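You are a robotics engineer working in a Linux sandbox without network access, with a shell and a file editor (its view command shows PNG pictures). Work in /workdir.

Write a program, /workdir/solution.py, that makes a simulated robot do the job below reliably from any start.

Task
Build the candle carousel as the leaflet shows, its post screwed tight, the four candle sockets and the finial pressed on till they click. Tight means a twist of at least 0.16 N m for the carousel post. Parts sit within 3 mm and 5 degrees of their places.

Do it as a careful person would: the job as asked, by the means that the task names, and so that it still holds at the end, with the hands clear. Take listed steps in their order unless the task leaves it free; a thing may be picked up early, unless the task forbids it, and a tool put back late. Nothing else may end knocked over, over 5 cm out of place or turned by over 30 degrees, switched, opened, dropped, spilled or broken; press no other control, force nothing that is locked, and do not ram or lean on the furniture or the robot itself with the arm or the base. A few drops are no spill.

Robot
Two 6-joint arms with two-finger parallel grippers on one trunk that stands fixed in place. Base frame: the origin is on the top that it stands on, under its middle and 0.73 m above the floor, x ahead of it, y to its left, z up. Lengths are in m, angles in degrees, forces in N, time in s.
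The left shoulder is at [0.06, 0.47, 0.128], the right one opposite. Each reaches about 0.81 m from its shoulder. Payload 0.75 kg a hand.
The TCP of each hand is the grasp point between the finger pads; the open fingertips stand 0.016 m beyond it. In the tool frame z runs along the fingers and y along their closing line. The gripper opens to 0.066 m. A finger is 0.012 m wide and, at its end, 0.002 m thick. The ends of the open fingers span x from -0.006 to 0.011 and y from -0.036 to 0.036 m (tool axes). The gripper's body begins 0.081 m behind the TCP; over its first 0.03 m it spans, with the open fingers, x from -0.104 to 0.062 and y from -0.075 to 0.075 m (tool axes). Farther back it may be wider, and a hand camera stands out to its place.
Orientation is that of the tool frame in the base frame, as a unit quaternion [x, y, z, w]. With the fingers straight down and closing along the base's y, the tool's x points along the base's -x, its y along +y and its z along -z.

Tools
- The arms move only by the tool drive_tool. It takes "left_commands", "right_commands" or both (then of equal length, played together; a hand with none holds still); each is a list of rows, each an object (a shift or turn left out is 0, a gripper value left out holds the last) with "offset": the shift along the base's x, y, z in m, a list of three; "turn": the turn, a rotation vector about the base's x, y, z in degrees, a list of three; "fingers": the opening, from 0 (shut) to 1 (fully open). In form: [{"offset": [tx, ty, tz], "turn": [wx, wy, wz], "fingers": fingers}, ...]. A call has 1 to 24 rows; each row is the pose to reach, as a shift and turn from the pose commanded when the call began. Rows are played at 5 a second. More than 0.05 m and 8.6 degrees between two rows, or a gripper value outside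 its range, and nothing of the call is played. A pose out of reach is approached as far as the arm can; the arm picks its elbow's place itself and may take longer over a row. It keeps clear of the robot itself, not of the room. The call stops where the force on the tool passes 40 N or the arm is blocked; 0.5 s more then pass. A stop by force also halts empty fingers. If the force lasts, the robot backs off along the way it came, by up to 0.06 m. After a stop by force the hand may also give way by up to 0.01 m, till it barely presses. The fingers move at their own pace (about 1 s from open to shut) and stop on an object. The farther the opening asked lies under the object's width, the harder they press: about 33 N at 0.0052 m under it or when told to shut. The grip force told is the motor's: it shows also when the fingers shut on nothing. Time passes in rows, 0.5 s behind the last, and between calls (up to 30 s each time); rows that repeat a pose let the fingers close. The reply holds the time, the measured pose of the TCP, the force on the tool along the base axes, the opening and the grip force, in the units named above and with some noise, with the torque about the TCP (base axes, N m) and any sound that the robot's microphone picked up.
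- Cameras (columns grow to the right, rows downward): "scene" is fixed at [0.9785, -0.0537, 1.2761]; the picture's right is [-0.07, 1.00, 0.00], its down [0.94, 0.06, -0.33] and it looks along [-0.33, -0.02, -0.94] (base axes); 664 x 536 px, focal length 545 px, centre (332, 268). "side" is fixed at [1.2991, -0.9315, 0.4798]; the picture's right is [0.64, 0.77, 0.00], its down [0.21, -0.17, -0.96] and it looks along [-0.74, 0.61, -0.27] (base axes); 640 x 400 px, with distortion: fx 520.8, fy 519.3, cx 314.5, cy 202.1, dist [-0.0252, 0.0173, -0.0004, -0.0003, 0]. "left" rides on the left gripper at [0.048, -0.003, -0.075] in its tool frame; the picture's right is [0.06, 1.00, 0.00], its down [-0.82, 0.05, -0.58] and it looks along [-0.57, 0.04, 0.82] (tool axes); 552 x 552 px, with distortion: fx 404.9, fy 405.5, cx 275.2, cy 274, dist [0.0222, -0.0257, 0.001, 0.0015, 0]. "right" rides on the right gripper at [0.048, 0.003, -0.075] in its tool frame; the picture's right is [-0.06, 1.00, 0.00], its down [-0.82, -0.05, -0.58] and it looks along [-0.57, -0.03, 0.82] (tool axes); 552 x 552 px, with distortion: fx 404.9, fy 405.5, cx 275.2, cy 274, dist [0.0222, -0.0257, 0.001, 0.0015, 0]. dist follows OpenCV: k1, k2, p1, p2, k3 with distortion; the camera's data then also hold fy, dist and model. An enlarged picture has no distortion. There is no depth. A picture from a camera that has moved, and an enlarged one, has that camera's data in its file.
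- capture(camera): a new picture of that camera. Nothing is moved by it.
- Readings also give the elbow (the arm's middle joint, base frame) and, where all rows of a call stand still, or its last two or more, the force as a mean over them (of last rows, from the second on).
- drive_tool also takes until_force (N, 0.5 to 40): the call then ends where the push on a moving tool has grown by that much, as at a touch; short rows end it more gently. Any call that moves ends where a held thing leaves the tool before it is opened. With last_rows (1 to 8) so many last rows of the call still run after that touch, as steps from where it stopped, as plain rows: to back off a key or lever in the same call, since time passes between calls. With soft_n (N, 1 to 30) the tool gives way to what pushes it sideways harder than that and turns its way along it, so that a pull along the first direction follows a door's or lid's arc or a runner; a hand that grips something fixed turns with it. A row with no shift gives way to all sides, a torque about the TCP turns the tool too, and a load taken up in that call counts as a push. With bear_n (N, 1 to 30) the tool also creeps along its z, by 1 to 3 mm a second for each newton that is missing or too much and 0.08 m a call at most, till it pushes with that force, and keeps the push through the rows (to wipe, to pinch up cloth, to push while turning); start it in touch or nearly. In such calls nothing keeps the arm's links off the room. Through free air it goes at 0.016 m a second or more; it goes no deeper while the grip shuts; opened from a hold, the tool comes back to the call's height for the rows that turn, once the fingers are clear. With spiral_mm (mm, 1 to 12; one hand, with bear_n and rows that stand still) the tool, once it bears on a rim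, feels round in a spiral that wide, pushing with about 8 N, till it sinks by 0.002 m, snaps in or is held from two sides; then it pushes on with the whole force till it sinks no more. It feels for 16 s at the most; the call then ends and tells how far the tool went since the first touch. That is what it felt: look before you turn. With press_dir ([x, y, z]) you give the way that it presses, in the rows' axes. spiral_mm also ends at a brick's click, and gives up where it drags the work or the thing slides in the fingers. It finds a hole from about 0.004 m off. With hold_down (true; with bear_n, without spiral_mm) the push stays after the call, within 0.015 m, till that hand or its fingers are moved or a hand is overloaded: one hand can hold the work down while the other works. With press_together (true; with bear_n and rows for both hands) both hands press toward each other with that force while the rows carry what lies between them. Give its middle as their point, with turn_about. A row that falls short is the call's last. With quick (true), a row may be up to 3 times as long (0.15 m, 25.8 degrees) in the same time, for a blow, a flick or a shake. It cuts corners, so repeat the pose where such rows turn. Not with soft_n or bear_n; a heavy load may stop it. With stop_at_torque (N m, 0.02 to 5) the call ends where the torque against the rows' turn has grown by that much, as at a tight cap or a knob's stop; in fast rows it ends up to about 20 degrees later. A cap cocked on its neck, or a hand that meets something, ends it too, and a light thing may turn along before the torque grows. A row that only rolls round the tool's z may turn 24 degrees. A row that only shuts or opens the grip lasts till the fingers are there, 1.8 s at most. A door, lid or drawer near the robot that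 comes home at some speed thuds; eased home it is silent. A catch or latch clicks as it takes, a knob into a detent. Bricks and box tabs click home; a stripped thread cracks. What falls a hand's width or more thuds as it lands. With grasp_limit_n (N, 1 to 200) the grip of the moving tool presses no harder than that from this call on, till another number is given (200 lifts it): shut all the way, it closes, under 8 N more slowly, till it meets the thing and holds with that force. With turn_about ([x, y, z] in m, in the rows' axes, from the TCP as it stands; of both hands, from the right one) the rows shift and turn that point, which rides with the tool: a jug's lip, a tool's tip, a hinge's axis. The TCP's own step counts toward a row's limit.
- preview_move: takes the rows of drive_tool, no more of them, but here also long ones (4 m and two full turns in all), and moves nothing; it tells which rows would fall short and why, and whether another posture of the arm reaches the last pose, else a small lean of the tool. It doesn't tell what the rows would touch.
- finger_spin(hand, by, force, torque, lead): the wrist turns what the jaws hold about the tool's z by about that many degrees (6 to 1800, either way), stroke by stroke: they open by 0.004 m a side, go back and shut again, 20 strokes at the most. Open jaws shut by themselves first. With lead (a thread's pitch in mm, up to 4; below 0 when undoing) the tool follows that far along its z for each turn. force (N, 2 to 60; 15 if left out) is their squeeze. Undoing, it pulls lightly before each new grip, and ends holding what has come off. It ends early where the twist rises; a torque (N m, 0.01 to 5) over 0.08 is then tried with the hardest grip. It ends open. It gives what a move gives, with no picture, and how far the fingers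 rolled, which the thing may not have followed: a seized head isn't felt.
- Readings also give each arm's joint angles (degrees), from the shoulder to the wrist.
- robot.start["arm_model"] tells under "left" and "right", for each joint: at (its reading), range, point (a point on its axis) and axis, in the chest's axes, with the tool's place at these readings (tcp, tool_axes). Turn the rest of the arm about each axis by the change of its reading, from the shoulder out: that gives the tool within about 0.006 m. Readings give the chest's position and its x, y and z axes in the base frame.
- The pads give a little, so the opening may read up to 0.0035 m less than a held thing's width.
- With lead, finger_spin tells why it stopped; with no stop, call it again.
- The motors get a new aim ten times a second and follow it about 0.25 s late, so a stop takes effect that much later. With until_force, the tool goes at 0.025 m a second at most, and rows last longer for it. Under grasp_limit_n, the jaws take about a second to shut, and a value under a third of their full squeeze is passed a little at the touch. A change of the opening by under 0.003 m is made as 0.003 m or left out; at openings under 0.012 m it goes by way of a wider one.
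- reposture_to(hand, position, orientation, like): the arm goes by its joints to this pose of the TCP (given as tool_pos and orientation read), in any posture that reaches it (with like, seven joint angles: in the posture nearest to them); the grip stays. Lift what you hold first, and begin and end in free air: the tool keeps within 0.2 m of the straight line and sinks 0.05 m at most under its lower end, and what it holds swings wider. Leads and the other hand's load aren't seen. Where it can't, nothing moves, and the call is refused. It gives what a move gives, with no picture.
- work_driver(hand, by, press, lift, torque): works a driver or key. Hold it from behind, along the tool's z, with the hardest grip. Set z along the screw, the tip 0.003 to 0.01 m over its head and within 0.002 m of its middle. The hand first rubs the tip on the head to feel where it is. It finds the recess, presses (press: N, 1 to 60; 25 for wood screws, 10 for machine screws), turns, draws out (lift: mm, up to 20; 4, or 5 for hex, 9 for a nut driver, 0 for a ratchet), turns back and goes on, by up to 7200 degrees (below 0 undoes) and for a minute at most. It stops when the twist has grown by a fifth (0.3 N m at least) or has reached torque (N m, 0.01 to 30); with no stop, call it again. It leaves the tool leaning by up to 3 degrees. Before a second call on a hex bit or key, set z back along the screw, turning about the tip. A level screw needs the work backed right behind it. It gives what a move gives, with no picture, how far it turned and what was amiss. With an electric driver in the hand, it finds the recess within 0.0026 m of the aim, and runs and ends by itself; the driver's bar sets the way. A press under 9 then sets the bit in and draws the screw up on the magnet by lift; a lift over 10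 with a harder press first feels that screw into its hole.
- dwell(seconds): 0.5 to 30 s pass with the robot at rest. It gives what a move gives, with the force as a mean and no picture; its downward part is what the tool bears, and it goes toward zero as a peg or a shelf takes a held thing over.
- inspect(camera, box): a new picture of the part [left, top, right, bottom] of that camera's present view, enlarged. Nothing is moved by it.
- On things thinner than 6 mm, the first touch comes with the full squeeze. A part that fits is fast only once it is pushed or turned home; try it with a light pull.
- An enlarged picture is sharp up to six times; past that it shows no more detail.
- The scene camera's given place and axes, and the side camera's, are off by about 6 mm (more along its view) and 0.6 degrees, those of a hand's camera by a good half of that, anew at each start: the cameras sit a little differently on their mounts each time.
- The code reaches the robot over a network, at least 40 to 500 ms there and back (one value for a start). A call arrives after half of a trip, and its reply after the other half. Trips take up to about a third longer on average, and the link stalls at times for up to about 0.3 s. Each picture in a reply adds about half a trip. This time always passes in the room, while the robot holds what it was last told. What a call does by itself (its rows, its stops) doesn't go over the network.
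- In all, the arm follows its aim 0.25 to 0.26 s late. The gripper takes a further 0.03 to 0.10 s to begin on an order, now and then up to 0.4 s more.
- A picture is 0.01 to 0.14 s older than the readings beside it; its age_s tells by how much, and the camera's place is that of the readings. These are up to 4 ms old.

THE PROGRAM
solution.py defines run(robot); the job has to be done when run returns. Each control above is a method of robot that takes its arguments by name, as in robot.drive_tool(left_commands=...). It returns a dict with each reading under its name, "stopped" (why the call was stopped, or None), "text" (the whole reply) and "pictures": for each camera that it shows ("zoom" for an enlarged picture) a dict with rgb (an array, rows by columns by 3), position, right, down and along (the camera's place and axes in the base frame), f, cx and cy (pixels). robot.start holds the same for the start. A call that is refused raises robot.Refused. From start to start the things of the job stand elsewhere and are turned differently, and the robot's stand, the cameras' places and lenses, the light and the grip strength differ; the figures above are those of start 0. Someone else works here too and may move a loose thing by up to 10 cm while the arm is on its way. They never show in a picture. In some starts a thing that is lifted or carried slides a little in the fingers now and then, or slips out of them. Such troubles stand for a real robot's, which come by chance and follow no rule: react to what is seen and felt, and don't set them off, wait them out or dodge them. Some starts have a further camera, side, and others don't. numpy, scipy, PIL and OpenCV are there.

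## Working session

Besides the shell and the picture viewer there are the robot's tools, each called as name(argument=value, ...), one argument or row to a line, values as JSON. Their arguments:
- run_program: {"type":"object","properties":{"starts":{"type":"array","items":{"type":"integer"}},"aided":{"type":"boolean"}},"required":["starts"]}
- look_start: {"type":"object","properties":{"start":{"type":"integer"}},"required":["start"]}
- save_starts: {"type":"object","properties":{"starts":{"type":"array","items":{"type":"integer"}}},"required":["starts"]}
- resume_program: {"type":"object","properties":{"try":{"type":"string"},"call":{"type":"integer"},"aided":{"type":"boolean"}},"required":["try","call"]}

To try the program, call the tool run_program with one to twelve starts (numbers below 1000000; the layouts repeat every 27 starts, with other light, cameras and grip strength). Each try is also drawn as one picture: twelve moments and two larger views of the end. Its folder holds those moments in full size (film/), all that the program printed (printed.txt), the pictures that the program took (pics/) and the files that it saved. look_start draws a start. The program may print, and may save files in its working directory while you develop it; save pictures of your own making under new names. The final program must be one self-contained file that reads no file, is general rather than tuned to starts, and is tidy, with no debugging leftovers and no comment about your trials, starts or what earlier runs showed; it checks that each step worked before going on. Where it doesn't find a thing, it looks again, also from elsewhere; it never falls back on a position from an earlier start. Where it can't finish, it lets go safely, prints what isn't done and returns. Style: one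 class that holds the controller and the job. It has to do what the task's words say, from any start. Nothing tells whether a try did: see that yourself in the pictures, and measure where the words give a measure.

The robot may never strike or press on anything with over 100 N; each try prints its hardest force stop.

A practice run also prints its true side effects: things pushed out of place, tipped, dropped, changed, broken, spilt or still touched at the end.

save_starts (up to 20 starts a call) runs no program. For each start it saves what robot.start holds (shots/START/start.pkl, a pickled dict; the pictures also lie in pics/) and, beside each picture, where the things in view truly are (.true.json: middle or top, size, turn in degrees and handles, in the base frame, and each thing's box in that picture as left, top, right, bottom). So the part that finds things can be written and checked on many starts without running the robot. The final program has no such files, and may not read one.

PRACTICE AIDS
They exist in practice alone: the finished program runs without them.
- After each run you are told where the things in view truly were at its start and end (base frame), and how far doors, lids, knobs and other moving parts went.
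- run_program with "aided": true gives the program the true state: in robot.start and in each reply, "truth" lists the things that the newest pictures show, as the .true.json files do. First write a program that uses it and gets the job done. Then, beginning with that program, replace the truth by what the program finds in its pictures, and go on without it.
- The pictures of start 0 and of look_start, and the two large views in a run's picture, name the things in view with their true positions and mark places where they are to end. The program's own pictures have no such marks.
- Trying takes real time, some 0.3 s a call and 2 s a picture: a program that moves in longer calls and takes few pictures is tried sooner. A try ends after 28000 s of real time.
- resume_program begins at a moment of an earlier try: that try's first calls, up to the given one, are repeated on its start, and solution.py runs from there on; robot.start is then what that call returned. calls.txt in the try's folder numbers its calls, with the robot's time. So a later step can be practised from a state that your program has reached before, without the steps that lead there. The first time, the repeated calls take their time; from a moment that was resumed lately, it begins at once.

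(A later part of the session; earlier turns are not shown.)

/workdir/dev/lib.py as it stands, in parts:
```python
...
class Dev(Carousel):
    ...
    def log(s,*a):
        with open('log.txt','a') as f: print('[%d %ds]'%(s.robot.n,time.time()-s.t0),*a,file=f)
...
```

```bash
cd /workdir/dev; cat > st.py <<'E'
import re,sys,glob,collections,numpy as np
# st.py RUN: errors of measured bodies against the truth (less the base's offset), by kind and situation
S=collections.defaultdict(list); calls=collections.defaultdict(list)
for d in sorted(glob.glob('runs/%s_start*'%sys.argv[1])):
    off=None; s=d.split('start')[1]; last=None
    for l in open(d+'/log.txt'):
        n=re.match(r'\[(\d+)',l)
        if not n: continue
        n=int(n[1]); B=re.search(r'base .*?m(\S+) +vs\((\S+) (\S+) (\S+)',l)
        if B and float(B[1])>.6: off=np.array([float(B[2]),float(B[3]),0])
        if 'SURVEY' in l:
            if last: calls[last[0]].append(n-last[1])
            last=('other',n)
        if 'CHOOSE' in l and last: last=(l.split()[3]+('>stop' if 'stop' in l else ''),last[1])
        if off is None or not re.search(r' m\d+ tool',l): continue
        parts=l.split('|')[1:]
        for p in parts:
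            g=re.match(r' (\w+) \S+ \S+ m(\S+) vs\((\S+) (\S+) (\S+) t(\d+)/(\d+)',p)
            if g: e=np.array([float(x) for x in g.groups()[2:5]])-off; S[g[1],len(parts)].append((float(g[2]),np.hypot(*e[:2]),e[2],abs(int(g[6])-int(g[7])),s,n))
for k,v in sorted(S.items()):
    a=np.array([x[:4] for x in v]); print(k,len(v),'match %.2f/%.2f/%.2f'%(np.median(a[:,0]),np.percentile(a[:,0],10),a[:,0].min()),'lat %.1f/%.1f'%(np.median(a[:,1]),np.percentile(a[:,1],90)),'z %.1f+-%.1f'%(np.median(a[:,2]),np.percentile(abs(a[:,2]-np.median(a[:,2])),90)),'tilt',np.percentile(a[:,3],90),'low:',[(x[4],x[5],x[0]) for x in v if x[0]<.55][:7])
for k,v in calls.items(): print(k,len(v),int(np.median(v)),sorted(v)[-6:])
E
python st.py 031
```

```text
('base', 2) 512 match 0.85/0.82/0.32 lat 0.0/0.0 z 0.0+-0.3 tilt 0.0 low: [('1', 1234, 0.32)]
('cand', 1) 62 match 0.86/0.79/0.09 lat 1.6/3.8 z -0.6+-2.5 tilt 2.0 low: [('1', 1261, 0.09)]
('cand', 2) 149 match 0.75/0.61/0.48 lat 1.2/4.4 z 0.3+-1.2 tilt 2.0 low: [('0', 1138, 0.48), ('0', 1145, 0.51), ('0', 1156, 0.53), ('0', 1159, 0.52), ('1', 1142, 0.53), ('1', 1156, 0.52)]
('figu', 1) 50 match 0.85/0.78/0.00 lat 1.6/2.8 z -0.3+-1.8 tilt 1.0 low: [('9', 1411, 0.09), ('9', 1515, 0.0)]
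('figu', 2) 68 match 0.77/0.69/0.60 lat 0.8/1.6 z 1.1+-1.3 tilt 1.0 low: []
('fini', 1) 10 match 0.82/0.70/0.19 lat 3.1/4.7 z 0.6+-4.1 tilt 1.0999999999999996 low: [('9', 1583, 0.19)]
('fini', 2) 22 match 0.89/0.85/0.83 lat 0.7/1.0 z 0.2+-1.2 tilt 1.0 low: []
('post', 1) 15 match 0.88/0.77/0.73 lat 1.7/2.6 z -0.3+-0.8 tilt 2.0 low: []
('post', 2) 123 match 0.86/0.76/0.13 lat 0.5/1.1 z -0.4+-1.1 tilt 1.7999999999999972 low: [('1', 562, 0.13), ('1', 589, 0.48)]
('sock', 1) 54 match 0.83/0.77/0.11 lat 1.1/2.9 z -0.1+-1.9 tilt 1.0 low: [('1', 165, 0.11), ('8', 263, 0.11)]
('sock', 2) 178 match 0.87/0.83/0.79 lat 0.6/0.9 z -0.1+-0.6 tilt 5.0 low: []
('turn', 1) 10 match 0.89/0.88/0.87 lat 2.6/4.3 z -0.2+-1.8 tilt 0.0 low: []
('turn', 2) 92 match 0.66/0.57/0.55 lat 0.8/1.5 z -0.1+-1.4 tilt 1.0 low: []
('whee', 1) 8 match 0.87/0.82/0.81 lat 2.7/3.7 z 0.2+-1.4 tilt 0.0 low: []
('whee', 2) 16 match 0.81/0.79/0.77 lat 0.6/0.9 z 0.2+-0.4 tilt 0.0 low: []
other 36 17 [71, 72, 74, 76, 80, 160]
socket 23 76 [83, 87, 87, 89, 108, 122]
socket>stop 3 28 [25, 28, 31]
post 7 166 [67, 166, 166, 188, 202, 204]
turntable 5 92 [89, 92, 92, 106, 145]
figure 20 44 [50, 51, 59, 61, 61, 71]
figure>stop 3 32 [25, 32, 39]
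candle 24 49 [73, 88, 104, 106, 110, 177]
wheel 4 54 [46, 51, 57, 60]
finial>stop 1 27 [27]
finial 4 74 [8, 73, 75, 88]
candle>stop 3 25 [25, 25, 30]
```

```bash
cd /workdir/dev; lg(){ awk -F'[][ ]' -v a=$2 -v b=$3 '$2>=a && $2<=b' runs/$1/log.txt | sed 's/; the commanded.*//' | cut -c1-${W:-175}; }; declare -f lg > lg.sh; echo 'lg "$@"' >> lg.sh; chmod +x lg.sh; ./lg.sh 031_start1 155 185; echo; ./lg.sh 031_start8 255 275; echo; ./lg.sh 031_start1 520 632; echo; ./lg.sh 031_start0 1120 1215
```

```text
[157 315s]   m9 tool 0.1mm 0.2d | base 0.1mm 0.0d m0.88 vs(-6.9 -2.9 -0.0 t0/0 y0) | sock 3.9mm 6.2d m0.93 vs(-6.9 -2.1 -0.0 t1/0)
[157 315s]   sits [ 0.1 -0.2  0.5]
[159 321s] SURVEY c159 done 1
[161 324s]   base 0.1mm 0.2d m0.89  vs(-6.9 -2.9 0.0 t0/0 y0) pics 2 lost [] unseen [] short []
[161 327s] CHOOSE socket right lean25 c0.2 [ 586. -145.   10.]  -> seat [529. -28.  16.] 
[165 337s]   m10 tool 0.6mm 0.1d | sock 14.3mm 0.2d m0.11 vs(-14.2 100.9 3.4 t0/0)
[165 337s] SETBACK the socket is not where it was
[167 341s] SURVEY c167 done 1
[173 350s]   base 0.0mm 0.0d m0.89  vs(-6.9 -2.9 0.0 t0/0 y0) pics 6 lost [] unseen [] short [] +sock m0.91 vs(-7.7 -3.1 0.0 t0/0)
[173 354s] CHOOSE socket right lean25 c0.1 [ 592. -235.   10.]  -> seat [529. -28.  16.] 
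[176 363s]   m11 tool 0.1mm 0.0d | sock 1.4mm 1.3d m0.86 vs(-7.2 -3.2 -1.2 t1/0)
[178 365s]   m12 tool 0.4mm 0.1d | sock 0.4mm 0.7d m0.83 vs(-7.3 -3.3 -1.0 t0/0)
[184 373s]   grip [-0.5 -0.1 -0.9  0.1 -0.1 -0. ] w19.5 G28  vs(-7.4 -3.0 -1.1 t0/0)

[255 488s]   m21 tool 0.4mm 0.1d | base 0.2mm 0.1d m0.88 vs(3.1 -4.2 -0.1 t0/0 y-1) | sock 0.4mm 3.4d m0.85 vs(2.5 -5.2 0.1 t1/0)
[255 488s]   sits [0.2 0.2 1. ]
[257 494s] SURVEY c257 done 2
[259 497s]   base 0.1mm 0.1d m0.89  vs(3.1 -4.2 0.0 t0/0 y-1) pics 2 lost [] unseen [] short []
[259 500s] CHOOSE socket right lean45 c1.7 [ 459. -359.   10.]  -> seat [441. 129.  16.] 
[263 511s]   m22 tool 0.3mm 0.0d | sock 9.9mm 5.0d m0.11 vs(62.1 -21.0 1.2 t5/0)
[263 511s] SETBACK the socket is not where it was
[265 517s] SURVEY c265 done 2
[267 520s]   base 0.0mm 0.0d m0.88  vs(3.1 -4.2 0.0 t0/0 y-1) pics 2 lost [] unseen [] short []
[267 522s] CHOOSE socket right lean45 c1.7 [ 406. -334.   10.]  -> seat [441. 129.  16.] 
[271 532s]   m23 tool 0.1mm 0.0d | sock 2.3mm 0.5d m0.77 vs(-0.1 -3.9 -1.9 t0/0)
[273 535s]   m24 tool 0.3mm 0.0d | sock 0.3mm 0.1d m0.80 vs(0.1 -3.9 -1.7 t0/0)

[523 976s]   m49 tool 0.3mm 0.2d | base 0.0mm 0.0d m0.82 vs(-6.8 -2.6 0.0 t0/0 y-0) | post 0.7mm 1.8d m0.72 vs(-6.3 -3.1 -1.3 t1/0)
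[532 990s]   lowered 3 calls [0.  0.7 8.7 0.3 0.  0.1]
[534 992s]   m50 tool 0.3mm 0.1d | base 0.0mm 0.0d m0.83 vs(-6.8 -2.6 0.1 t0/0 y-0) | post 2.1mm 2.1d m0.86 vs(-7.1 -3.5 -1.9 t2/0)
[539 999s]   m51 tool 0.3mm 0.1d | base 0.0mm 0.0d m0.83 vs(-6.8 -2.6 0.1 t0/0 y-0) | post 0.3mm 0.1d m0.87 vs(-6.6 -3.7 -1.1 t2/0)
[547 1011s]   m52 tool 0.6mm 0.0d | base 0.0mm 0.0d m0.83 vs(-6.8 -2.6 0.1 t0/0 y-0) | post 0.7mm 0.1d m0.77 vs(-7.1 -4.4 -2.0 t0/0)
[552 1017s]   m53 tool 0.2mm 0.1d | base 0.0mm 0.0d m0.83 vs(-6.8 -2.6 0.1 t0/0 y-0) | post 0.3mm 0.1d m0.79 vs(-6.3 -4.3 -1.7 t0/0)
[555 1022s]   lowered 3 calls [ 0.3  1.1  7.9  0.3 -0.4  0.1]
[557 1024s]   m54 tool 0.3mm 0.1d | base 0.0mm 0.0d m0.83 vs(-6.8 -2.6 0.1 t0/0 y-0) | post 1.6mm 2.6d m0.79 vs(-6.3 -3.0 -2.4 t2/0)
[562 1034s]   m55 tool 0.6mm 0.1d | base 0.1mm 0.0d m0.85 vs(-6.8 -2.6 0.1 t0/0 y-0) | post 1.4mm 1.4d m0.13 vs(86.5 27.3 78.5 t3/98)
[562 1034s] SETBACK the post is not seen on its seat
[564 1039s] SURVEY c564 done 4
[569 1048s]   base 0.1mm 0.2d m0.77  vs(-6.8 -2.6 0.0 t0/0 y-0) pics 5 lost [] unseen ['post'] short [] +post m0.79 vs(-6.8 -2.7 4.1 t94/98)
[569 1052s] CHOOSE post right lean-60 c0.5 [427.  62.  29.] LYING -> seat [474.  28.  16.] 
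[573 1062s]   m56 tool 0.1mm 0.0d | post 2.0mm 2.5d m0.78 vs(-6.5 -0.9 -0.5 t96/98)
[575 1064s]   m57 tool 0.2mm 0.0d | post 0.2mm 0.1d m0.73 vs(-6.5 -1.0 -0.3 t96/98)
[582 1075s]   grip [-0.8 -0.6  1.6  0.2  0.   0.4] w7.3 G28  vs(-5.7 -0.1 -0.7 t96/97)
[585 1086s]   grip [-0.6  0.3  1.6 -0.2  0.9 -0.3] w7.3 G28  vs(-7.2 -3.4 -5.3 t1/0)
[589 1091s]   m58 tool 1.4mm 0.2d | base 0.1mm 0.1d m0.83 vs(-6.8 -2.5 -0.0 t0/0 y-0) | post 1.0mm 0.2d m0.48 vs(-6.6 -3.2 -5.2 t0/0)
[590 1092s]   grip [-0.4 -0.   0.4 -0.  -0.1 -0. ] w7.3 G28  vs(-6.7 -2.9 -5.7 t0/0)
[598 1105s]   m59 tool 0.3mm 0.1d | base 0.0mm 0.0d m0.82 vs(-6.8 -2.5 -0.0 t0/0 y-0) | post 1.8mm 0.7d m0.57 vs(-6.7 -2.0 -4.1 t1/0)
[603 1115s]   lowered 3 calls [-0.1 -0.4  5.4  0.6  0.3  0. ]
[605 1117s]   m60 tool 0.4mm 0.2d | base 0.0mm 0.0d m0.83 vs(-6.8 -2.5 -0.0 t0/0 y-0) | post 1.2mm 0.3d m0.59 vs(-6.7 -1.8 -3.3 t0/0)
[610 1125s]   m61 tool 0.3mm 0.2d | base 0.1mm 0.0d m0.85 vs(-6.8 -2.5 0.0 t0/0 y-0) | post 2.4mm 0.4d m0.83 vs(-6.6 -2.5 0.2 t0/0)
[610 1125s]   sits [0.1 4.2 0.2]
[617 1142s]   m62 tool 0.7mm 0.4d | base 0.0mm 0.0d m0.84 vs(-6.8 -2.5 0.0 t0/0 y-0) | post 0.2mm 0.4d m0.80 vs(-6.3 -2.4 0.1 t0/0)
[617 1142s]   sits [0.1 4.1 0.3]
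[628 1161s]   lowered 5 calls [ 2.1  1.4  3.8  0.2 -0.1 -0.4]
[631 1168s]   bore lean50 w0.0 15 N [-0.4 -0.2 -0.8  0.1  0.3  0.1] clicks 4 [1.1, -0.2, 16.8]
[631 1168s] SWEEP left 382..247 [0, 21]
[632 1169s]   m63 tool 1.1mm 0.1d | base 0.9mm 0.2d m0.87 vs(-7.7 -2.6 0.1 t0/0 y-1) | post 1.0mm 0.1d m0.83 vs(-5.9 -2.4 -0.7 t0/0)

[1121 3086s] SURVEY c1121 done 10
[1123 3091s]   base 0.1mm 0.1d m0.85  vs(-1.5 -1.0 0.0 t0/0 y0) pics 2 lost [] unseen [] short []
[1123 3093s] CHOOSE candle right lean30 c0.0 [ 650. -317.   10.]  -> seat [385. 103.  28.] 
[1126 3105s]   m109 tool 0.1mm 0.0d | cand 1.6mm 1.1d m0.94 vs(1.0 0.8 -0.2 t1/0)
[1128 3108s]   m110 tool 0.2mm 0.0d | cand 0.1mm 0.2d m0.87 vs(1.0 0.8 -0.2 t1/0)
[1132 3118s]   grip [ 0.6 -0.2 -1.3 -0.5  0.8  0.3] w12.6 G33  vs(-0.2 0.4 0.6 t1/0)
[1135 3132s]   grip [-1.2 -0.2  1.1  0.2 -0.8 -0.1] w12.6 G33  vs(-0.8 1.4 -0.9 t1/0)
[1138 3138s]   m111 tool 1.3mm 0.3d | base 0.1mm 0.1d m0.85 vs(-1.5 -0.9 -0.1 t0/0 y0) | cand 2.1mm 1.2d m0.48 vs(-1.6 -0.6 0.4 t1/0)
[1139 3141s]   grip [-0.9  0.2  1.6 -0.2  0.9  0.1] w12.6 G33  vs(-0.7 1.2 -0.5 t0/0)
[1145 3154s]   m112 tool 0.5mm 0.2d | base 0.0mm 0.0d m0.84 vs(-1.5 -0.9 -0.1 t0/0 y0) | cand 1.0mm 0.4d m0.51 vs(-0.2 0.8 0.6 t0/0)
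[1154 3178s]   lowered 3 calls [ 0.1  0.  14.3  0.5 -0.2  0. ]
[1156 3183s]   m113 tool 0.2mm 0.1d | base 0.1mm 0.0d m0.84 vs(-1.5 -0.9 -0.1 t0/0 y0) | cand 1.6mm 0.7d m0.53 vs(-1.2 0.5 1.2 t1/0)
[1159 3193s]   m114 tool 0.3mm 0.1d | base 0.0mm 0.0d m0.85 vs(-1.5 -0.9 -0.1 t0/0 y0) | cand 0.7mm 0.9d m0.52 vs(-1.1 0.2 1.4 t1/0)
[1167 3214s]   m115 tool 1.0mm 0.3d | base 0.1mm 0.0d m0.85 vs(-1.5 -1.0 -0.2 t0/0 y0) | cand 1.3mm 1.8d m0.58 vs(-1.5 -0.9 0.8 t2/0)
[1179 3270s]   lowered 9 calls [ 0.3  0.6  1.   0.4 -0.3 -0.1]
[1181 3275s]   m116 tool 1.6mm 0.1d | base 0.8mm 0.4d m0.85 vs(-1.1 -0.6 -0.1 t0/0 y-0) | cand 2.2mm 1.9d m0.66 vs(-1.3 -0.4 0.4 t1/0)
[1186 3291s]   m117 tool 0.3mm 0.1d | base 0.2mm 0.0d m0.83 vs(-1.2 -0.6 -0.3 t0/0 y-0) | cand 1.1mm 0.6d m0.80 vs(-1.8 -1.0 0.3 t1/0)
[1186 3291s]   sits [0.2 0.5 0.7]
[1188 3298s] SURVEY c1188 done 11
[1190 3303s]   base 0.4mm 0.1d m0.85  vs(-1.0 -0.6 0.0 t0/0 y-0) pics 2 lost [] unseen [] short []
[1190 3305s] CHOOSE candle right lean35 c0.2 [ 606. -321.   10.]  -> seat [526.  35.  27.] 
[1193 3315s]   m118 tool 0.1mm 0.0d | cand 2.3mm 0.3d m0.89 vs(1.4 0.7 -0.5 t0/0)
[1195 3318s]   m119 tool 0.2mm 0.0d | cand 0.2mm 0.1d m0.90 vs(1.3 0.6 -0.3 t0/0)
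[1201 3328s]   grip [-0.3 -0.7 -0.7  0.1  0.1 -0.1] w12.4 G33  vs(-0.1 0.5 0.6 t0/0)
[1203 3336s]   grip [-3.5 -0.4  2.2  0.7 -6.7 -0.4] w12.4 G33  vs(-1.1 0.4 0.1 t7/0)
[1203 3336s] SETBACK the candle cannot be put there as it is held
[1205 3342s]   grip [ 2.2  0.3 -1.1 -0.5  5.4  0.4] w12.4 G33  vs(1.4 0.3 0.7 t6/0)
[1207 3348s]   grip [ 0.5  0.1 -0.1 -0.2  0.7  0.1] w12.4 G33  vs(0.5 1.5 -0.1 t1/0)
[1213 3362s]   lowered 5 calls [-0.1  0.4  2.1  0.3 -0.  -0.4]
```

```bash
cd /workdir/dev; wc -l p?.py h0.py; cat mk
```

```text
   319 p1.py
   113 p2.py
   168 p3.py
   233 p4.py
   191 p5.py
   103 p6.py
   280 p7.py
   304 p8.py
   128 p9.py
   135 h0.py
  1974 total
#!/bin/bash
cd /workdir/dev; cat p1.py p2.py p3.py p4.py p5.py p6.py p7.py p8.py p9.py h0.py > lib.py; [ -n "$1" ] && cat lib.py $1 > ../solution.py; python -c "import lib"
```

```bash
cd /workdir/dev; cat p1.py p2.py
```

```text
"""Builds the candle carousel with two soft arms.

The arms and cameras are first calibrated on the carousel's base.  Parts are found by colour,
measured by fitting their outlines to pictures, and steered onto their seats in small steps.
Lengths are in metres and angles in radians, but the shapes are drawn in millimetres.
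"""
import itertools
from types import SimpleNamespace

import cv2
import numpy as np
from scipy.optimize import least_squares
from scipy.spatial import ConvexHull, cKDTree
from scipy.spatial.transform import Rotation

MM = 1e-3
DEG = np.pi / 180
UP = np.array([0.0, 0.0, 1.0])
norm = np.linalg.norm


class Record(SimpleNamespace):
    """Named values; two records are equal only if they are the same one."""
    __eq__, __hash__ = object.__eq__, object.__hash__


class Body(Record):
    """A shape in a pose.  A body that has a host moves with it."""

    def __init__(self, shape, offset, host=None, **facts):
        super().__init__(shape=shape, offset=offset, host=host, doubt=RESTING, match=0.0, **facts)

    @property
    def pose(self):
        return self.host.pose @ self.offset if self.host else self.offset

    @pose.setter
    def pose(self, pose):
        self.offset = inverse(self.host.pose) @ pose if self.host else pose


class Setback(Exception):
    """A step did not work; the job looks again and makes another attempt."""


# ---------------------------------------------------------------------------- poses

def spin(vector):
    return cv2.Rodrigues(np.asarray(vector, float))[0]


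def spin_of(matrix):
    return Rotation.from_matrix(matrix[:3, :3]).as_rotvec()


def about_y(angle):
    c, s = np.cos(angle), np.sin(angle)
    return np.array([[c, 0, s], [0, 1, 0], [-s, 0, c]])


def about_z(angle):
    c, s = np.cos(angle), np.sin(angle)
    return np.array([[c, -s, 0], [s, c, 0], [0, 0, 1]])


def frame(rotation=np.eye(3), position=(0, 0, 0)):
    pose = np.eye(4)
    pose[:3, :3], pose[:3, 3] = rotation, position
    return pose


def inverse(pose):
    return frame(pose[:3, :3].T, -pose[:3, :3].T @ pose[:3, 3])


def apply(pose, points):
    return np.asarray(points) @ pose[:3, :3].T + pose[:3, 3]


def shifted(pose, offset):
    return frame(pose[:3, :3], pose[:3, 3] + offset)


def nudged(pose, change):
    """The pose shifted by change[:3] and turned about its own origin by change[3:]."""
    return frame(spin(change[3:]) @ pose[:3, :3], pose[:3, 3] + change[:3])


def difference(pose, origin):
    """The change that nudges origin to pose."""
    return np.r_[pose[:3, 3] - origin[:3, 3], spin_of(pose[:3, :3] @ origin[:3, :3].T)]


def unit(vector):
    return vector / norm(vector, axis=-1, keepdims=True)


def angle_between(a, b):
    return np.arctan2(norm(np.cross(a, b)), np.dot(a, b))


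def swing(a, b):
    """The shortest rotation that takes direction a to direction b."""
    axis = np.cross(a, b)
    return spin(axis / max(norm(axis), 1e-12) * angle_between(a, b))


def bearing(vector):
    return np.arctan2(vector[1], vector[0])


def polar(radius, angle, height=0.0):
    return np.array([radius * np.cos(angle), radius * np.sin(angle), height])


# ---------------------------------------------------------------------------- arms

SHOULDERS = {"left": np.array([0.06, 0.47, 0.128]), "right": np.array([0.06, -0.47, 0.128])}
JOINT_SIGNS = {"left": np.array([-1, 1, 1, -1, 1, -1]), "right": np.ones(6)}
UPPER_ARM = np.array([0.06, 0.0, 0.3])
FOREARM, HAND = 0.3, 0.1997
# The limits keep the elbow bent and the wrist off its singularity.
LOWEST = np.array([-120, -70, 31, -160, 13, -167]) * DEG
HIGHEST = np.array([120, 66, 160, 160, 119, 167]) * DEG


def chain(side, joints):
    """Frames of the upper arm, the forearm, the wrist and the tool."""
    upper = frame(about_z(joints[0]) @ about_y(joints[1]), SHOULDERS[side])
    fore = upper @ frame(about_y(joints[2]), UPPER_ARM)
    wrist = fore @ frame(about_z(joints[3]) @ about_y(joints[4]), UP * FOREARM)
    return upper, fore, wrist, wrist @ frame(about_z(joints[5]), UP * HAND)


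def forward(side, joints):
    return chain(side, joints)[-1]


def jacobian(side, joints):
    upper, fore, wrist, tool = chain(side, joints)
    axes = np.array([UP, upper[:3, 1], fore[:3, 1], fore[:3, 2], wrist[:3, 1], wrist[:3, 2]])
    pivots = np.array([link[:3, 3] for link in (upper, upper, fore, wrist, wrist, wrist)])
    return np.c_[np.cross(axes, tool[:3, 3] - pivots), axes].T


def joint_change(side, joints, tool, spread):
    """The small change of joint angles, of about a spread at most, that brings the tool to a pose."""
    scale = np.repeat([1 / (0.05 * MM), 1 / (0.04 * DEG)], 3)
    slopes = np.vstack([jacobian(side, joints) * scale[:, None], np.eye(6) / spread])
    misfit = np.r_[difference(tool, forward(side, joints)) * scale, np.zeros(6)]
    return np.linalg.lstsq(slopes, misfit, rcond=None)[0]


def backward(side, tool, grace=0.0):
    """Joint angles for a tool pose, or None where it is out of reach."""
    x, y, z = tool[:3, 3] - HAND * tool[:3, 2] - SHOULDERS[side]
    upper, crook = np.hypot(UPPER_ARM[0], UPPER_ARM[2]), np.arctan2(UPPER_ARM[0], UPPER_ARM[2])
    cosine = (x * x + y * y + z * z - upper ** 2 - FOREARM ** 2) / (2 * upper * FOREARM)
    if abs(cosine) >= 1:
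        return None
    bend = np.arccos(cosine)
    waist = np.arctan2(y, x)
    pitch = np.arctan2(np.hypot(x, y), z) - np.arctan2(FOREARM * np.sin(bend), upper + FOREARM * cosine)
    rest = (about_z(waist) @ about_y(pitch + bend)).T @ tool[:3, :3]
    joints = np.array([waist, pitch - crook, bend + crook, np.arctan2(rest[1, 2], rest[0, 2]),
                       np.arccos(min(rest[2, 2], 1)), np.arctan2(rest[2, 1], -rest[2, 0])])
    return joints if (joints > LOWEST - grace).all() and (joints < HIGHEST + grace).all() else None


def pointing(azimuth, lean, roll=0.0):
    """Tool axes with the fingers leaning out of straight down; without roll the camera is below."""
    return about_z(azimuth) @ about_y(np.pi - lean) @ about_z(roll)


# ---------------------------------------------------------------------------- shapes

def ring(radius, height, count=24):
    angles = np.linspace(0, 2 * np.pi, count, endpoint=False)
    return polar(radius, angles, np.full(count, height)).T


def lathe(*profile, at=(0, 0, 0)):
    """A solid of revolution from (radius, height) corners, listed outward and upward."""
    corners = np.array(profile, float) * MM
    sides = np.diff(corners, axis=0)
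    lengths = norm(sides, axis=1)
    turns = (np.diff(np.arctan2(sides[:, 1], sides[:, 0])) + np.pi) % (2 * np.pi) - np.pi
    at = np.array(at, float) * MM
    middle = (corners[:, 1].min() + corners[:, 1].max()) / 2
    return Record(round=True, at=at, corners=corners, sides=sides, lengths=lengths, turns=turns,
                  normals=np.c_[sides[:, 1], -sides[:, 0]] / lengths[:, None],
                  pieces=[np.vstack([ring(*a), ring(*b)]) + at for a, b in zip(corners, corners[1:])],
                  centre=at + UP * middle, radius=norm(corners - [0, middle], axis=1).max())


def block(points):
    """The convex solid around some points."""
    hull = ConvexHull(np.array(points, float) * MM)
    edges = [(hull.points[np.delete(corners, k)], hull.equations[[face, other], :3])
             for face, corners in enumerate(hull.simplices) for k, other in enumerate(hull.neighbors[face])
             if other > face and hull.equations[face, :3] @ hull.equations[other, :3] < 0.9999]
    vertices = hull.points[hull.vertices]
    centre = (vertices.min(0) + vertices.max(0)) / 2
    return Record(round=False, vertices=vertices, pieces=[vertices], faces=hull.points[hull.simplices],
                  planes=np.unique(hull.equations.round(7), axis=0),
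                  ends=np.array([edge[0] for edge in edges]), normals=np.array([edge[1] for edge in edges]),
                  centre=centre, radius=norm(vertices - centre, axis=1).max())


def box(xs, ys, zs):
    return list(itertools.product(xs, ys, zs))


def drum(radius, *heights):
    return [point for height in heights for point in ring(radius * 1.02, height, 12)]


def surface(solid, step):
    """Points about a step apart all over a solid."""
    points = []
    if solid.round:
        for corner, side, length in zip(solid.corners, solid.sides, solid.lengths):
            for radius, z in np.linspace(corner, corner + side, int(length / step) + 1, endpoint=False):
                points.append(ring(radius, z, int(2 * np.pi * radius / step) + 4) + solid.at)
        points.append([solid.at + UP * solid.corners[-1, 1]])
    else:
        for face in solid.faces:
            count = int(norm(face - np.roll(face, 1, 0), axis=1).max() / step) + 1
            shares = np.array([(i, j, count - i - j) for i in range(count + 1) for j in range(count + 1 - i)])
            points.append(shares @ face / count)
    points = np.vstack(points)
    return points[np.unique(np.round(points / (0.6 * step)), axis=0, return_index=True)[1]]


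def lathe_edges(solid, eye, step):
    eye = eye - solid.at
    distance = np.hypot(eye[0], eye[1]) + 1e-9
    level = (solid.normals * solid.corners[:-1]).sum(1) - solid.normals[:, 1] * eye[2]
    rows = []
    for j, (corner, side, normal) in enumerate(zip(solid.corners, solid.sides, solid.normals)):
        if abs(level[j]) < abs(normal[0]) * distance:
            count = max(1, round(solid.lengths[j] / step))
            places = corner + side * (np.arange(count)[:, None] + 0.5) / count
            for angle in np.arccos(level[j] / normal[0] / distance) * np.array([-1, 1]):
                rows.append(np.c_[places, np.tile([angle, -normal[1], 0, normal[0], *normal, 1], (count, 1))])
        if j and corner[0] > 0:
            angles = np.linspace(0, 2 * np.pi, max(12, int(2 * np.pi * corner[0] / step)), endpoint=False)
            before, after = (solid.normals[k, 0] * distance * np.cos(angles) > level[k] for k in (j - 1, j))
            rim = (before != after) & (solid.turns[j - 1] > 0)
            seen = rim | (before & after & (abs(solid.turns[j - 1]) > 28 * DEG))
            row = np.tile([*corner, 0, 0, 1, 0, *unit(solid.normals[j - 1] + normal), 0], (len(angles), 1))
            row[:, 2], row[:, 8] = angles, rim
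            rows.append(row[seen])
    radius, z, angle, outward, around, upward, normal_r, normal_z, rim = np.vstack(rows).T
    c, s = np.cos(angle + bearing(eye)), np.sin(angle + bearing(eye))
    return (np.c_[radius * c, radius * s, z] + solid.at,
            np.c_[outward * c - around * s, outward * s + around * c, upward],
            np.c_[normal_r * c, normal_r * s, normal_z], rim > 0)


def block_edges(solid, eye, step):
    facing = np.einsum("efk,ek->ef", solid.normals, eye - solid.ends[:, 0]) > 0
    sharp = (solid.normals[:, 0] * solid.normals[:, 1]).sum(1) < np.cos(28 * DEG)
    rim = facing[:, 0] != facing[:, 1]
    sides = solid.ends[:, 1] - solid.ends[:, 0]
    counts = np.maximum(1, np.round(norm(sides, axis=1) / step)).astype(int) * (rim | (facing[:, 0] & sharp))
    edge = np.repeat(np.arange(len(counts)), counts)
    share = np.concatenate([(np.arange(count) + 0.5) / max(count, 1) for count in counts])
    return (solid.ends[edge, 0] + sides[edge] * share[:, None], unit(sides[edge]),
            unit(solid.normals[edge].sum(1)), rim[edge])


def edges(solid, eye, step):
    """Points on a solid's edges as an eye sees them, with tangents, normals and silhouette flags."""
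    return (lathe_edges if solid.round else block_edges)(solid, eye, step)


def hides(solid, points, eye):
    """Which of the points a solid hides from an eye."""
    if not solid.round:
        start = points @ solid.planes[:, :3].T + solid.planes[:, 3]
        end = solid.planes[:, :3] @ eye + solid.planes[:, 3]
        cut = start / (start - end + 1e-15)
        enter, leave = np.where(start > 0, cut, 0).max(1), np.where(end > 0, cut, 1).min(1)
        return (enter < leave) & ~((start > 0) & (end > 0)).any(1)
    origin, way = points - solid.at, unit(eye - points)
    normal_r, normal_z = solid.normals.T
    level = (solid.normals * solid.corners[:-1]).sum(1) - normal_z * origin[:, 2:]
    slope = -normal_z * way[:, 2:]
    a = normal_r ** 2 * (way[:, :2] ** 2).sum(1, keepdims=True) - slope ** 2
    b = normal_r ** 2 * (origin[:, :2] * way[:, :2]).sum(1, keepdims=True) - level * slope
    c = normal_r ** 2 * (origin[:, :2] ** 2).sum(1, keepdims=True) - level ** 2
    root = np.sqrt(np.maximum(b * b - a * c, 0))
    a[np.abs(a) < 1e-12] = 1e-12
    hidden = np.zeros(len(points), bool)
    for t in ((-b - root) / a, (-b + root) / a):
        r = np.hypot(origin[:, :1] + t * way[:, :1], origin[:, 1:2] + t * way[:, 1:2]) - solid.corners[:-1, 0]
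        z = origin[:, 2:] + t * way[:, 2:] - solid.corners[:-1, 1]
        share = (r * solid.sides[:, 0] + z * solid.sides[:, 1]) / solid.lengths ** 2
        on_side = (share >= 0) & (share <= 1) & (np.abs(r * normal_r + z * normal_z) < 1e-6)
        hidden |= (on_side & (t > 1e-4) & (t < norm(eye - points, axis=1)[:, None])).any(1)
    return hidden


def visible(points, eye, bodies):
    """Which of the points none of the bodies hides from an eye."""
    seen = np.ones(len(points), bool)
    for body in bodies:
        back = inverse(body.pose)
        local, origin = apply(back, points), apply(back, eye)
        ways = unit(local - origin)
        for solid in body.shape.solids:
            offset = solid.centre - origin
            near = np.flatnonzero(seen & (offset @ offset - (ways @ offset) ** 2 < solid.radius ** 2))
            if len(near):
                seen[near] = ~hides(solid, local[near], origin)
    return seen


def make_shape(name, solids, blocks=(), deck=False, **facts):
    """Solids are what a camera sees; the cloud and the convex blocks serve to avoid collisions."""
    return Record(name=name, solids=solids, cloud=np.vstack([surface(solid, 4 * MM) for solid in solids]),
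                  blocks=[block(points) for points in blocks], height=max(np.vstack(s.pieces)[:, 2].max() for s in solids),
                  area=np.pi * solids[0].corners[:, 0].max() ** 2, margin=0.0, deck=deck, **facts)


def pegs(radius, height, circle, angles, level):
    return [lathe((radius + 0.3, 0), (radius, 0), (radius, height - 1), (radius - 1, height), (0, height),
                  at=polar(circle, angle * DEG, level)) for angle in angles]


def blade(angle):
    outline = [(10, 3.1), (72.5, 13.0), (76.5, 12.3), (79.2, 9.8), (80, 6.5)]
    points = [(x, side * y, z) for x, y in outline for side in (-1, 1) for z in (-1, 1)]
    return block(apply(frame(about_z(angle * DEG) @ spin([28 * DEG, 0, 0]), UP * 8.0), points))


# period: the turn after which a part looks the same; tilts: the ways it can rest, upright first and lying second;
# grip: height and width of the place to hold; deck: things may rest on its first solid.
BASE = make_shape("base", [lathe((0, 0), (95, 0), (98, 3.7), (98, 11.2), (95, 16), (0, 16)),
                           *pegs(4, 7, 78, (45, 135, 225, 315), 16), *pegs(2.9, 10, 0, [0], 16)],
                  colour="wood", period=90 * DEG, tilts=(0,), deck=True)
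SOCKET = make_shape("socket", [lathe((0, 8), (5, 8), (5, 0), (8, 0), (7, 4), (8, 8.5), (15, 11), (15, 12.05),
                                     (10, 11.3), (10, 26), (8.2, 26), (8.2, 11.5), (0, 11.5))],
                    [drum(8, 0) + drum(15, 11.5) + drum(10, 26)],
                    colour="brass", period=0, tilts=(0, 106, 58, 180), grip=(22 * MM, 20 * MM))
POST = make_shape("post", [lathe((0, 0), (12.9, 0), (12.9, 10.3), (11, 14), (3.95, 14), (3.95, 141.6), (3.45, 142.1),
                                 (2.35, 142.1), (2.35, 151), (1.4, 152), (0, 152))],
                  [drum(13, 0, 14), drum(4, 0, 152)],
                  colour="brass", period=0, tilts=(0, 93.5), grip=(45 * MM, 8 * MM))
TURNTABLE = make_shape("turntable", [lathe((0, 0), (12, 0), (12, 2), (53, 2), (54, 3), (54, 6), (53, 7), (0, 7)),
                                     lathe((9.3, 7), (9, 7), (9, 99.6), (6.5, 99.6), (6.5, 110), (5.8, 111),
                                           (4.45, 111), (4.45, 90), (0, 90)),
                                     *pegs(3, 9, 42, (30, 150, 270), 7)],
                       [drum(54, 2, 7) + drum(45, 16), drum(9, 0, 111)],
                       colour="white", period=120 * DEG, tilts=(0, 114), grip=(78 * MM, 18 * MM), deck=True)
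FIGURE = make_shape("figure", [lathe((0, 0), (9, 0), (9, 11.7), (8.05, 24.1), (5.15, 28.1), (0, 28.1)),
                               lathe((0, 28.1), (7.55, 28.1), (7.55, 29.3), (0, 29.3)),
                               lathe(*[(6.5 * np.sin(a), 35.6 - 6.5 * np.cos(a)) for a in np.linspace(0, np.pi, 11)])],
                    [drum(9, 0, 20) + drum(6, 42)],
                    colour="blue", period=0, tilts=(0, 94), grip=(14 * MM, 18 * MM))
CANDLE = make_shape("candle", [lathe((0, 0), (4, 0), (7, 5.8), (7, 52.8), (2, 57.8), (0, 57.8)),
                               lathe((0.65, 57.8), (0.65, 64.8), (0, 64.8))],
                    [drum(4, 0) + drum(7, 6, 53) + drum(1, 65)],
                    colour="red", period=0, tilts=(0, 90), grip=(40 * MM, 14 * MM))
WHEEL = make_shape("wheel", [lathe((0, 12), (7, 12), (7, 0), (13, 0), (13, 2.5), (10.5, 6), (10.5, 10), (13, 13.5),
                                   (13, 26), (4.5, 26), (4.5, 13), (0, 13)), *map(blade, range(0, 360, 45))],
                   [drum(80, 1, 15), drum(13, 0, 26)],
                   colour="wood", period=45 * DEG, tilts=(0,), grip=(22 * MM, 26 * MM))
FINIAL = make_shape("finial", [lathe((0, 0), (7.45, 0), (7.45, 12.5), (5.1, 14.4), (8.45, 18), (8.45, 22), (4, 26.9),
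                                     (1, 31.9), (0, 32))],
                    [drum(7.5, 0) + drum(8.5, 20) + drum(1, 32)],
                    colour="brass", period=0, tilts=(0, 87), grip=(17 * MM, 16.9 * MM))


# The leaflet's order, and for each part the seats that it offers: guest, place, depth of the fit.
ORDER = [SOCKET, POST, TURNTABLE, FIGURE, CANDLE, WHEEL, FINIAL]
SEATS = {BASE: [(SOCKET, polar(78, angle * DEG, 16), 7) for angle in (45, 135, 225, 315)] + [(POST, UP * 16, 10)],
         SOCKET: [(CANDLE, UP * 11.5, 14.5)],
         POST: [(TURNTABLE, UP * 14, 138), (WHEEL, UP * 113.6, 38.4), (FINIAL, UP * 142.1, 10)],
         TURNTABLE: [(FIGURE, polar(42, angle * DEG, 7), 9) for angle in (30, 150, 270)]}


PAD, TIP, END = np.array([[3.0, 0.0, 10.0], [8.0, 0.0, 15.0], [5.0, 0.0, 15.0]]) * MM
# Parts that click: the height and width of a shoulder to press on, and the point of the fingers that does it.
PRESSING = {SOCKET: (11.8 * MM, 21 * MM, TIP), FINIAL: (25.5 * MM, 10 * MM, END)}
THREAD, PITCH = 4 * MM, 1 * MM
TIGHT = 0.16


def make_seats(host):
    """All the seats on a body and on its guests.  Once filled, a seat stands for the part in it."""
    seats = []
    for shape, place, depth in SEATS.get(host.shape, []):
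        home = frame(position=place * MM)
        seat = Body(shape, home, host, home=home, depth=depth * MM, filled=False, fast=False, done=False)
        seats += [seat, *make_seats(seat)]
    return seats


def misplacement(seat, pose):
    """How far a pose is from a seat's home: sideways, in height and in tilt."""
    error = inverse(seat.host.pose @ seat.home) @ pose
    return norm(error[:2, 3]), error[2, 3], angle_between(error[:3, 2], UP)


def limb(margin, *corners):
    """A piece of the robot, with the room that it needs; its cloud keeps the other arm at a distance."""
    blocks = [block(points) for points in corners]
    shells = [surface(solid, 12 * MM) - solid.centre for solid in blocks]
    cloud = np.vstack([solid.centre + shell + 12 * MM * unit(shell) for solid, shell in zip(blocks, shells)])
    return Record(solids=blocks, blocks=blocks, cloud=cloud, margin=margin * MM, deck=False)


WIDEST = 66 * MM
PALM = limb(3, box((-22, 20), (-78, 78), (-97, -75)), box((20, 62), (-17, 17), (-95, -72)),
            [(x, y, z) for x, z in ((-40, -97), (-105, -97), (-117, -115), (-100, -135), (-40, -135)) for y in (-27, 27)],
            box((-42, 22), (-32, 32), (-200, -97)))
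FINGERS = [limb(0.5, *[[(x, side * y, z) for z, xs, ys in sections for x in xs for y in ys] for sections in (
    ((15, (-2, 8), (0, 3)), (0, (-7, 12), (0.5, 10)), (-52, (-29, 29), (3, 27))),
    ((-52, (-23, 23), (2, 33)), (-75, (-23, 23), (2, 33))))]) for side in (-1, 1)]
LINKS = [limb(10, box((-18, 18), (-18, 18), (60, 300)), box((-20, 85), (-40, 40), (275, 325))),
         limb(10, box((-22, 22), (-25, 25), (0, 200)), box((-30, 30), (-36, 36), (200, 325)))]


def limbs(side, joints, opening):
    """The two fingers, the palm and the links of an arm as bodies."""
    upper, fore, _, tool = chain(side, joints)
    poses = [tool @ frame(position=(0, way * opening / 2, 0)) for way in (-1, 1)] + [tool, upper, fore]
    return [Body(shape, pose) for shape, pose in zip([*FINGERS, PALM, *LINKS], poses)]
```

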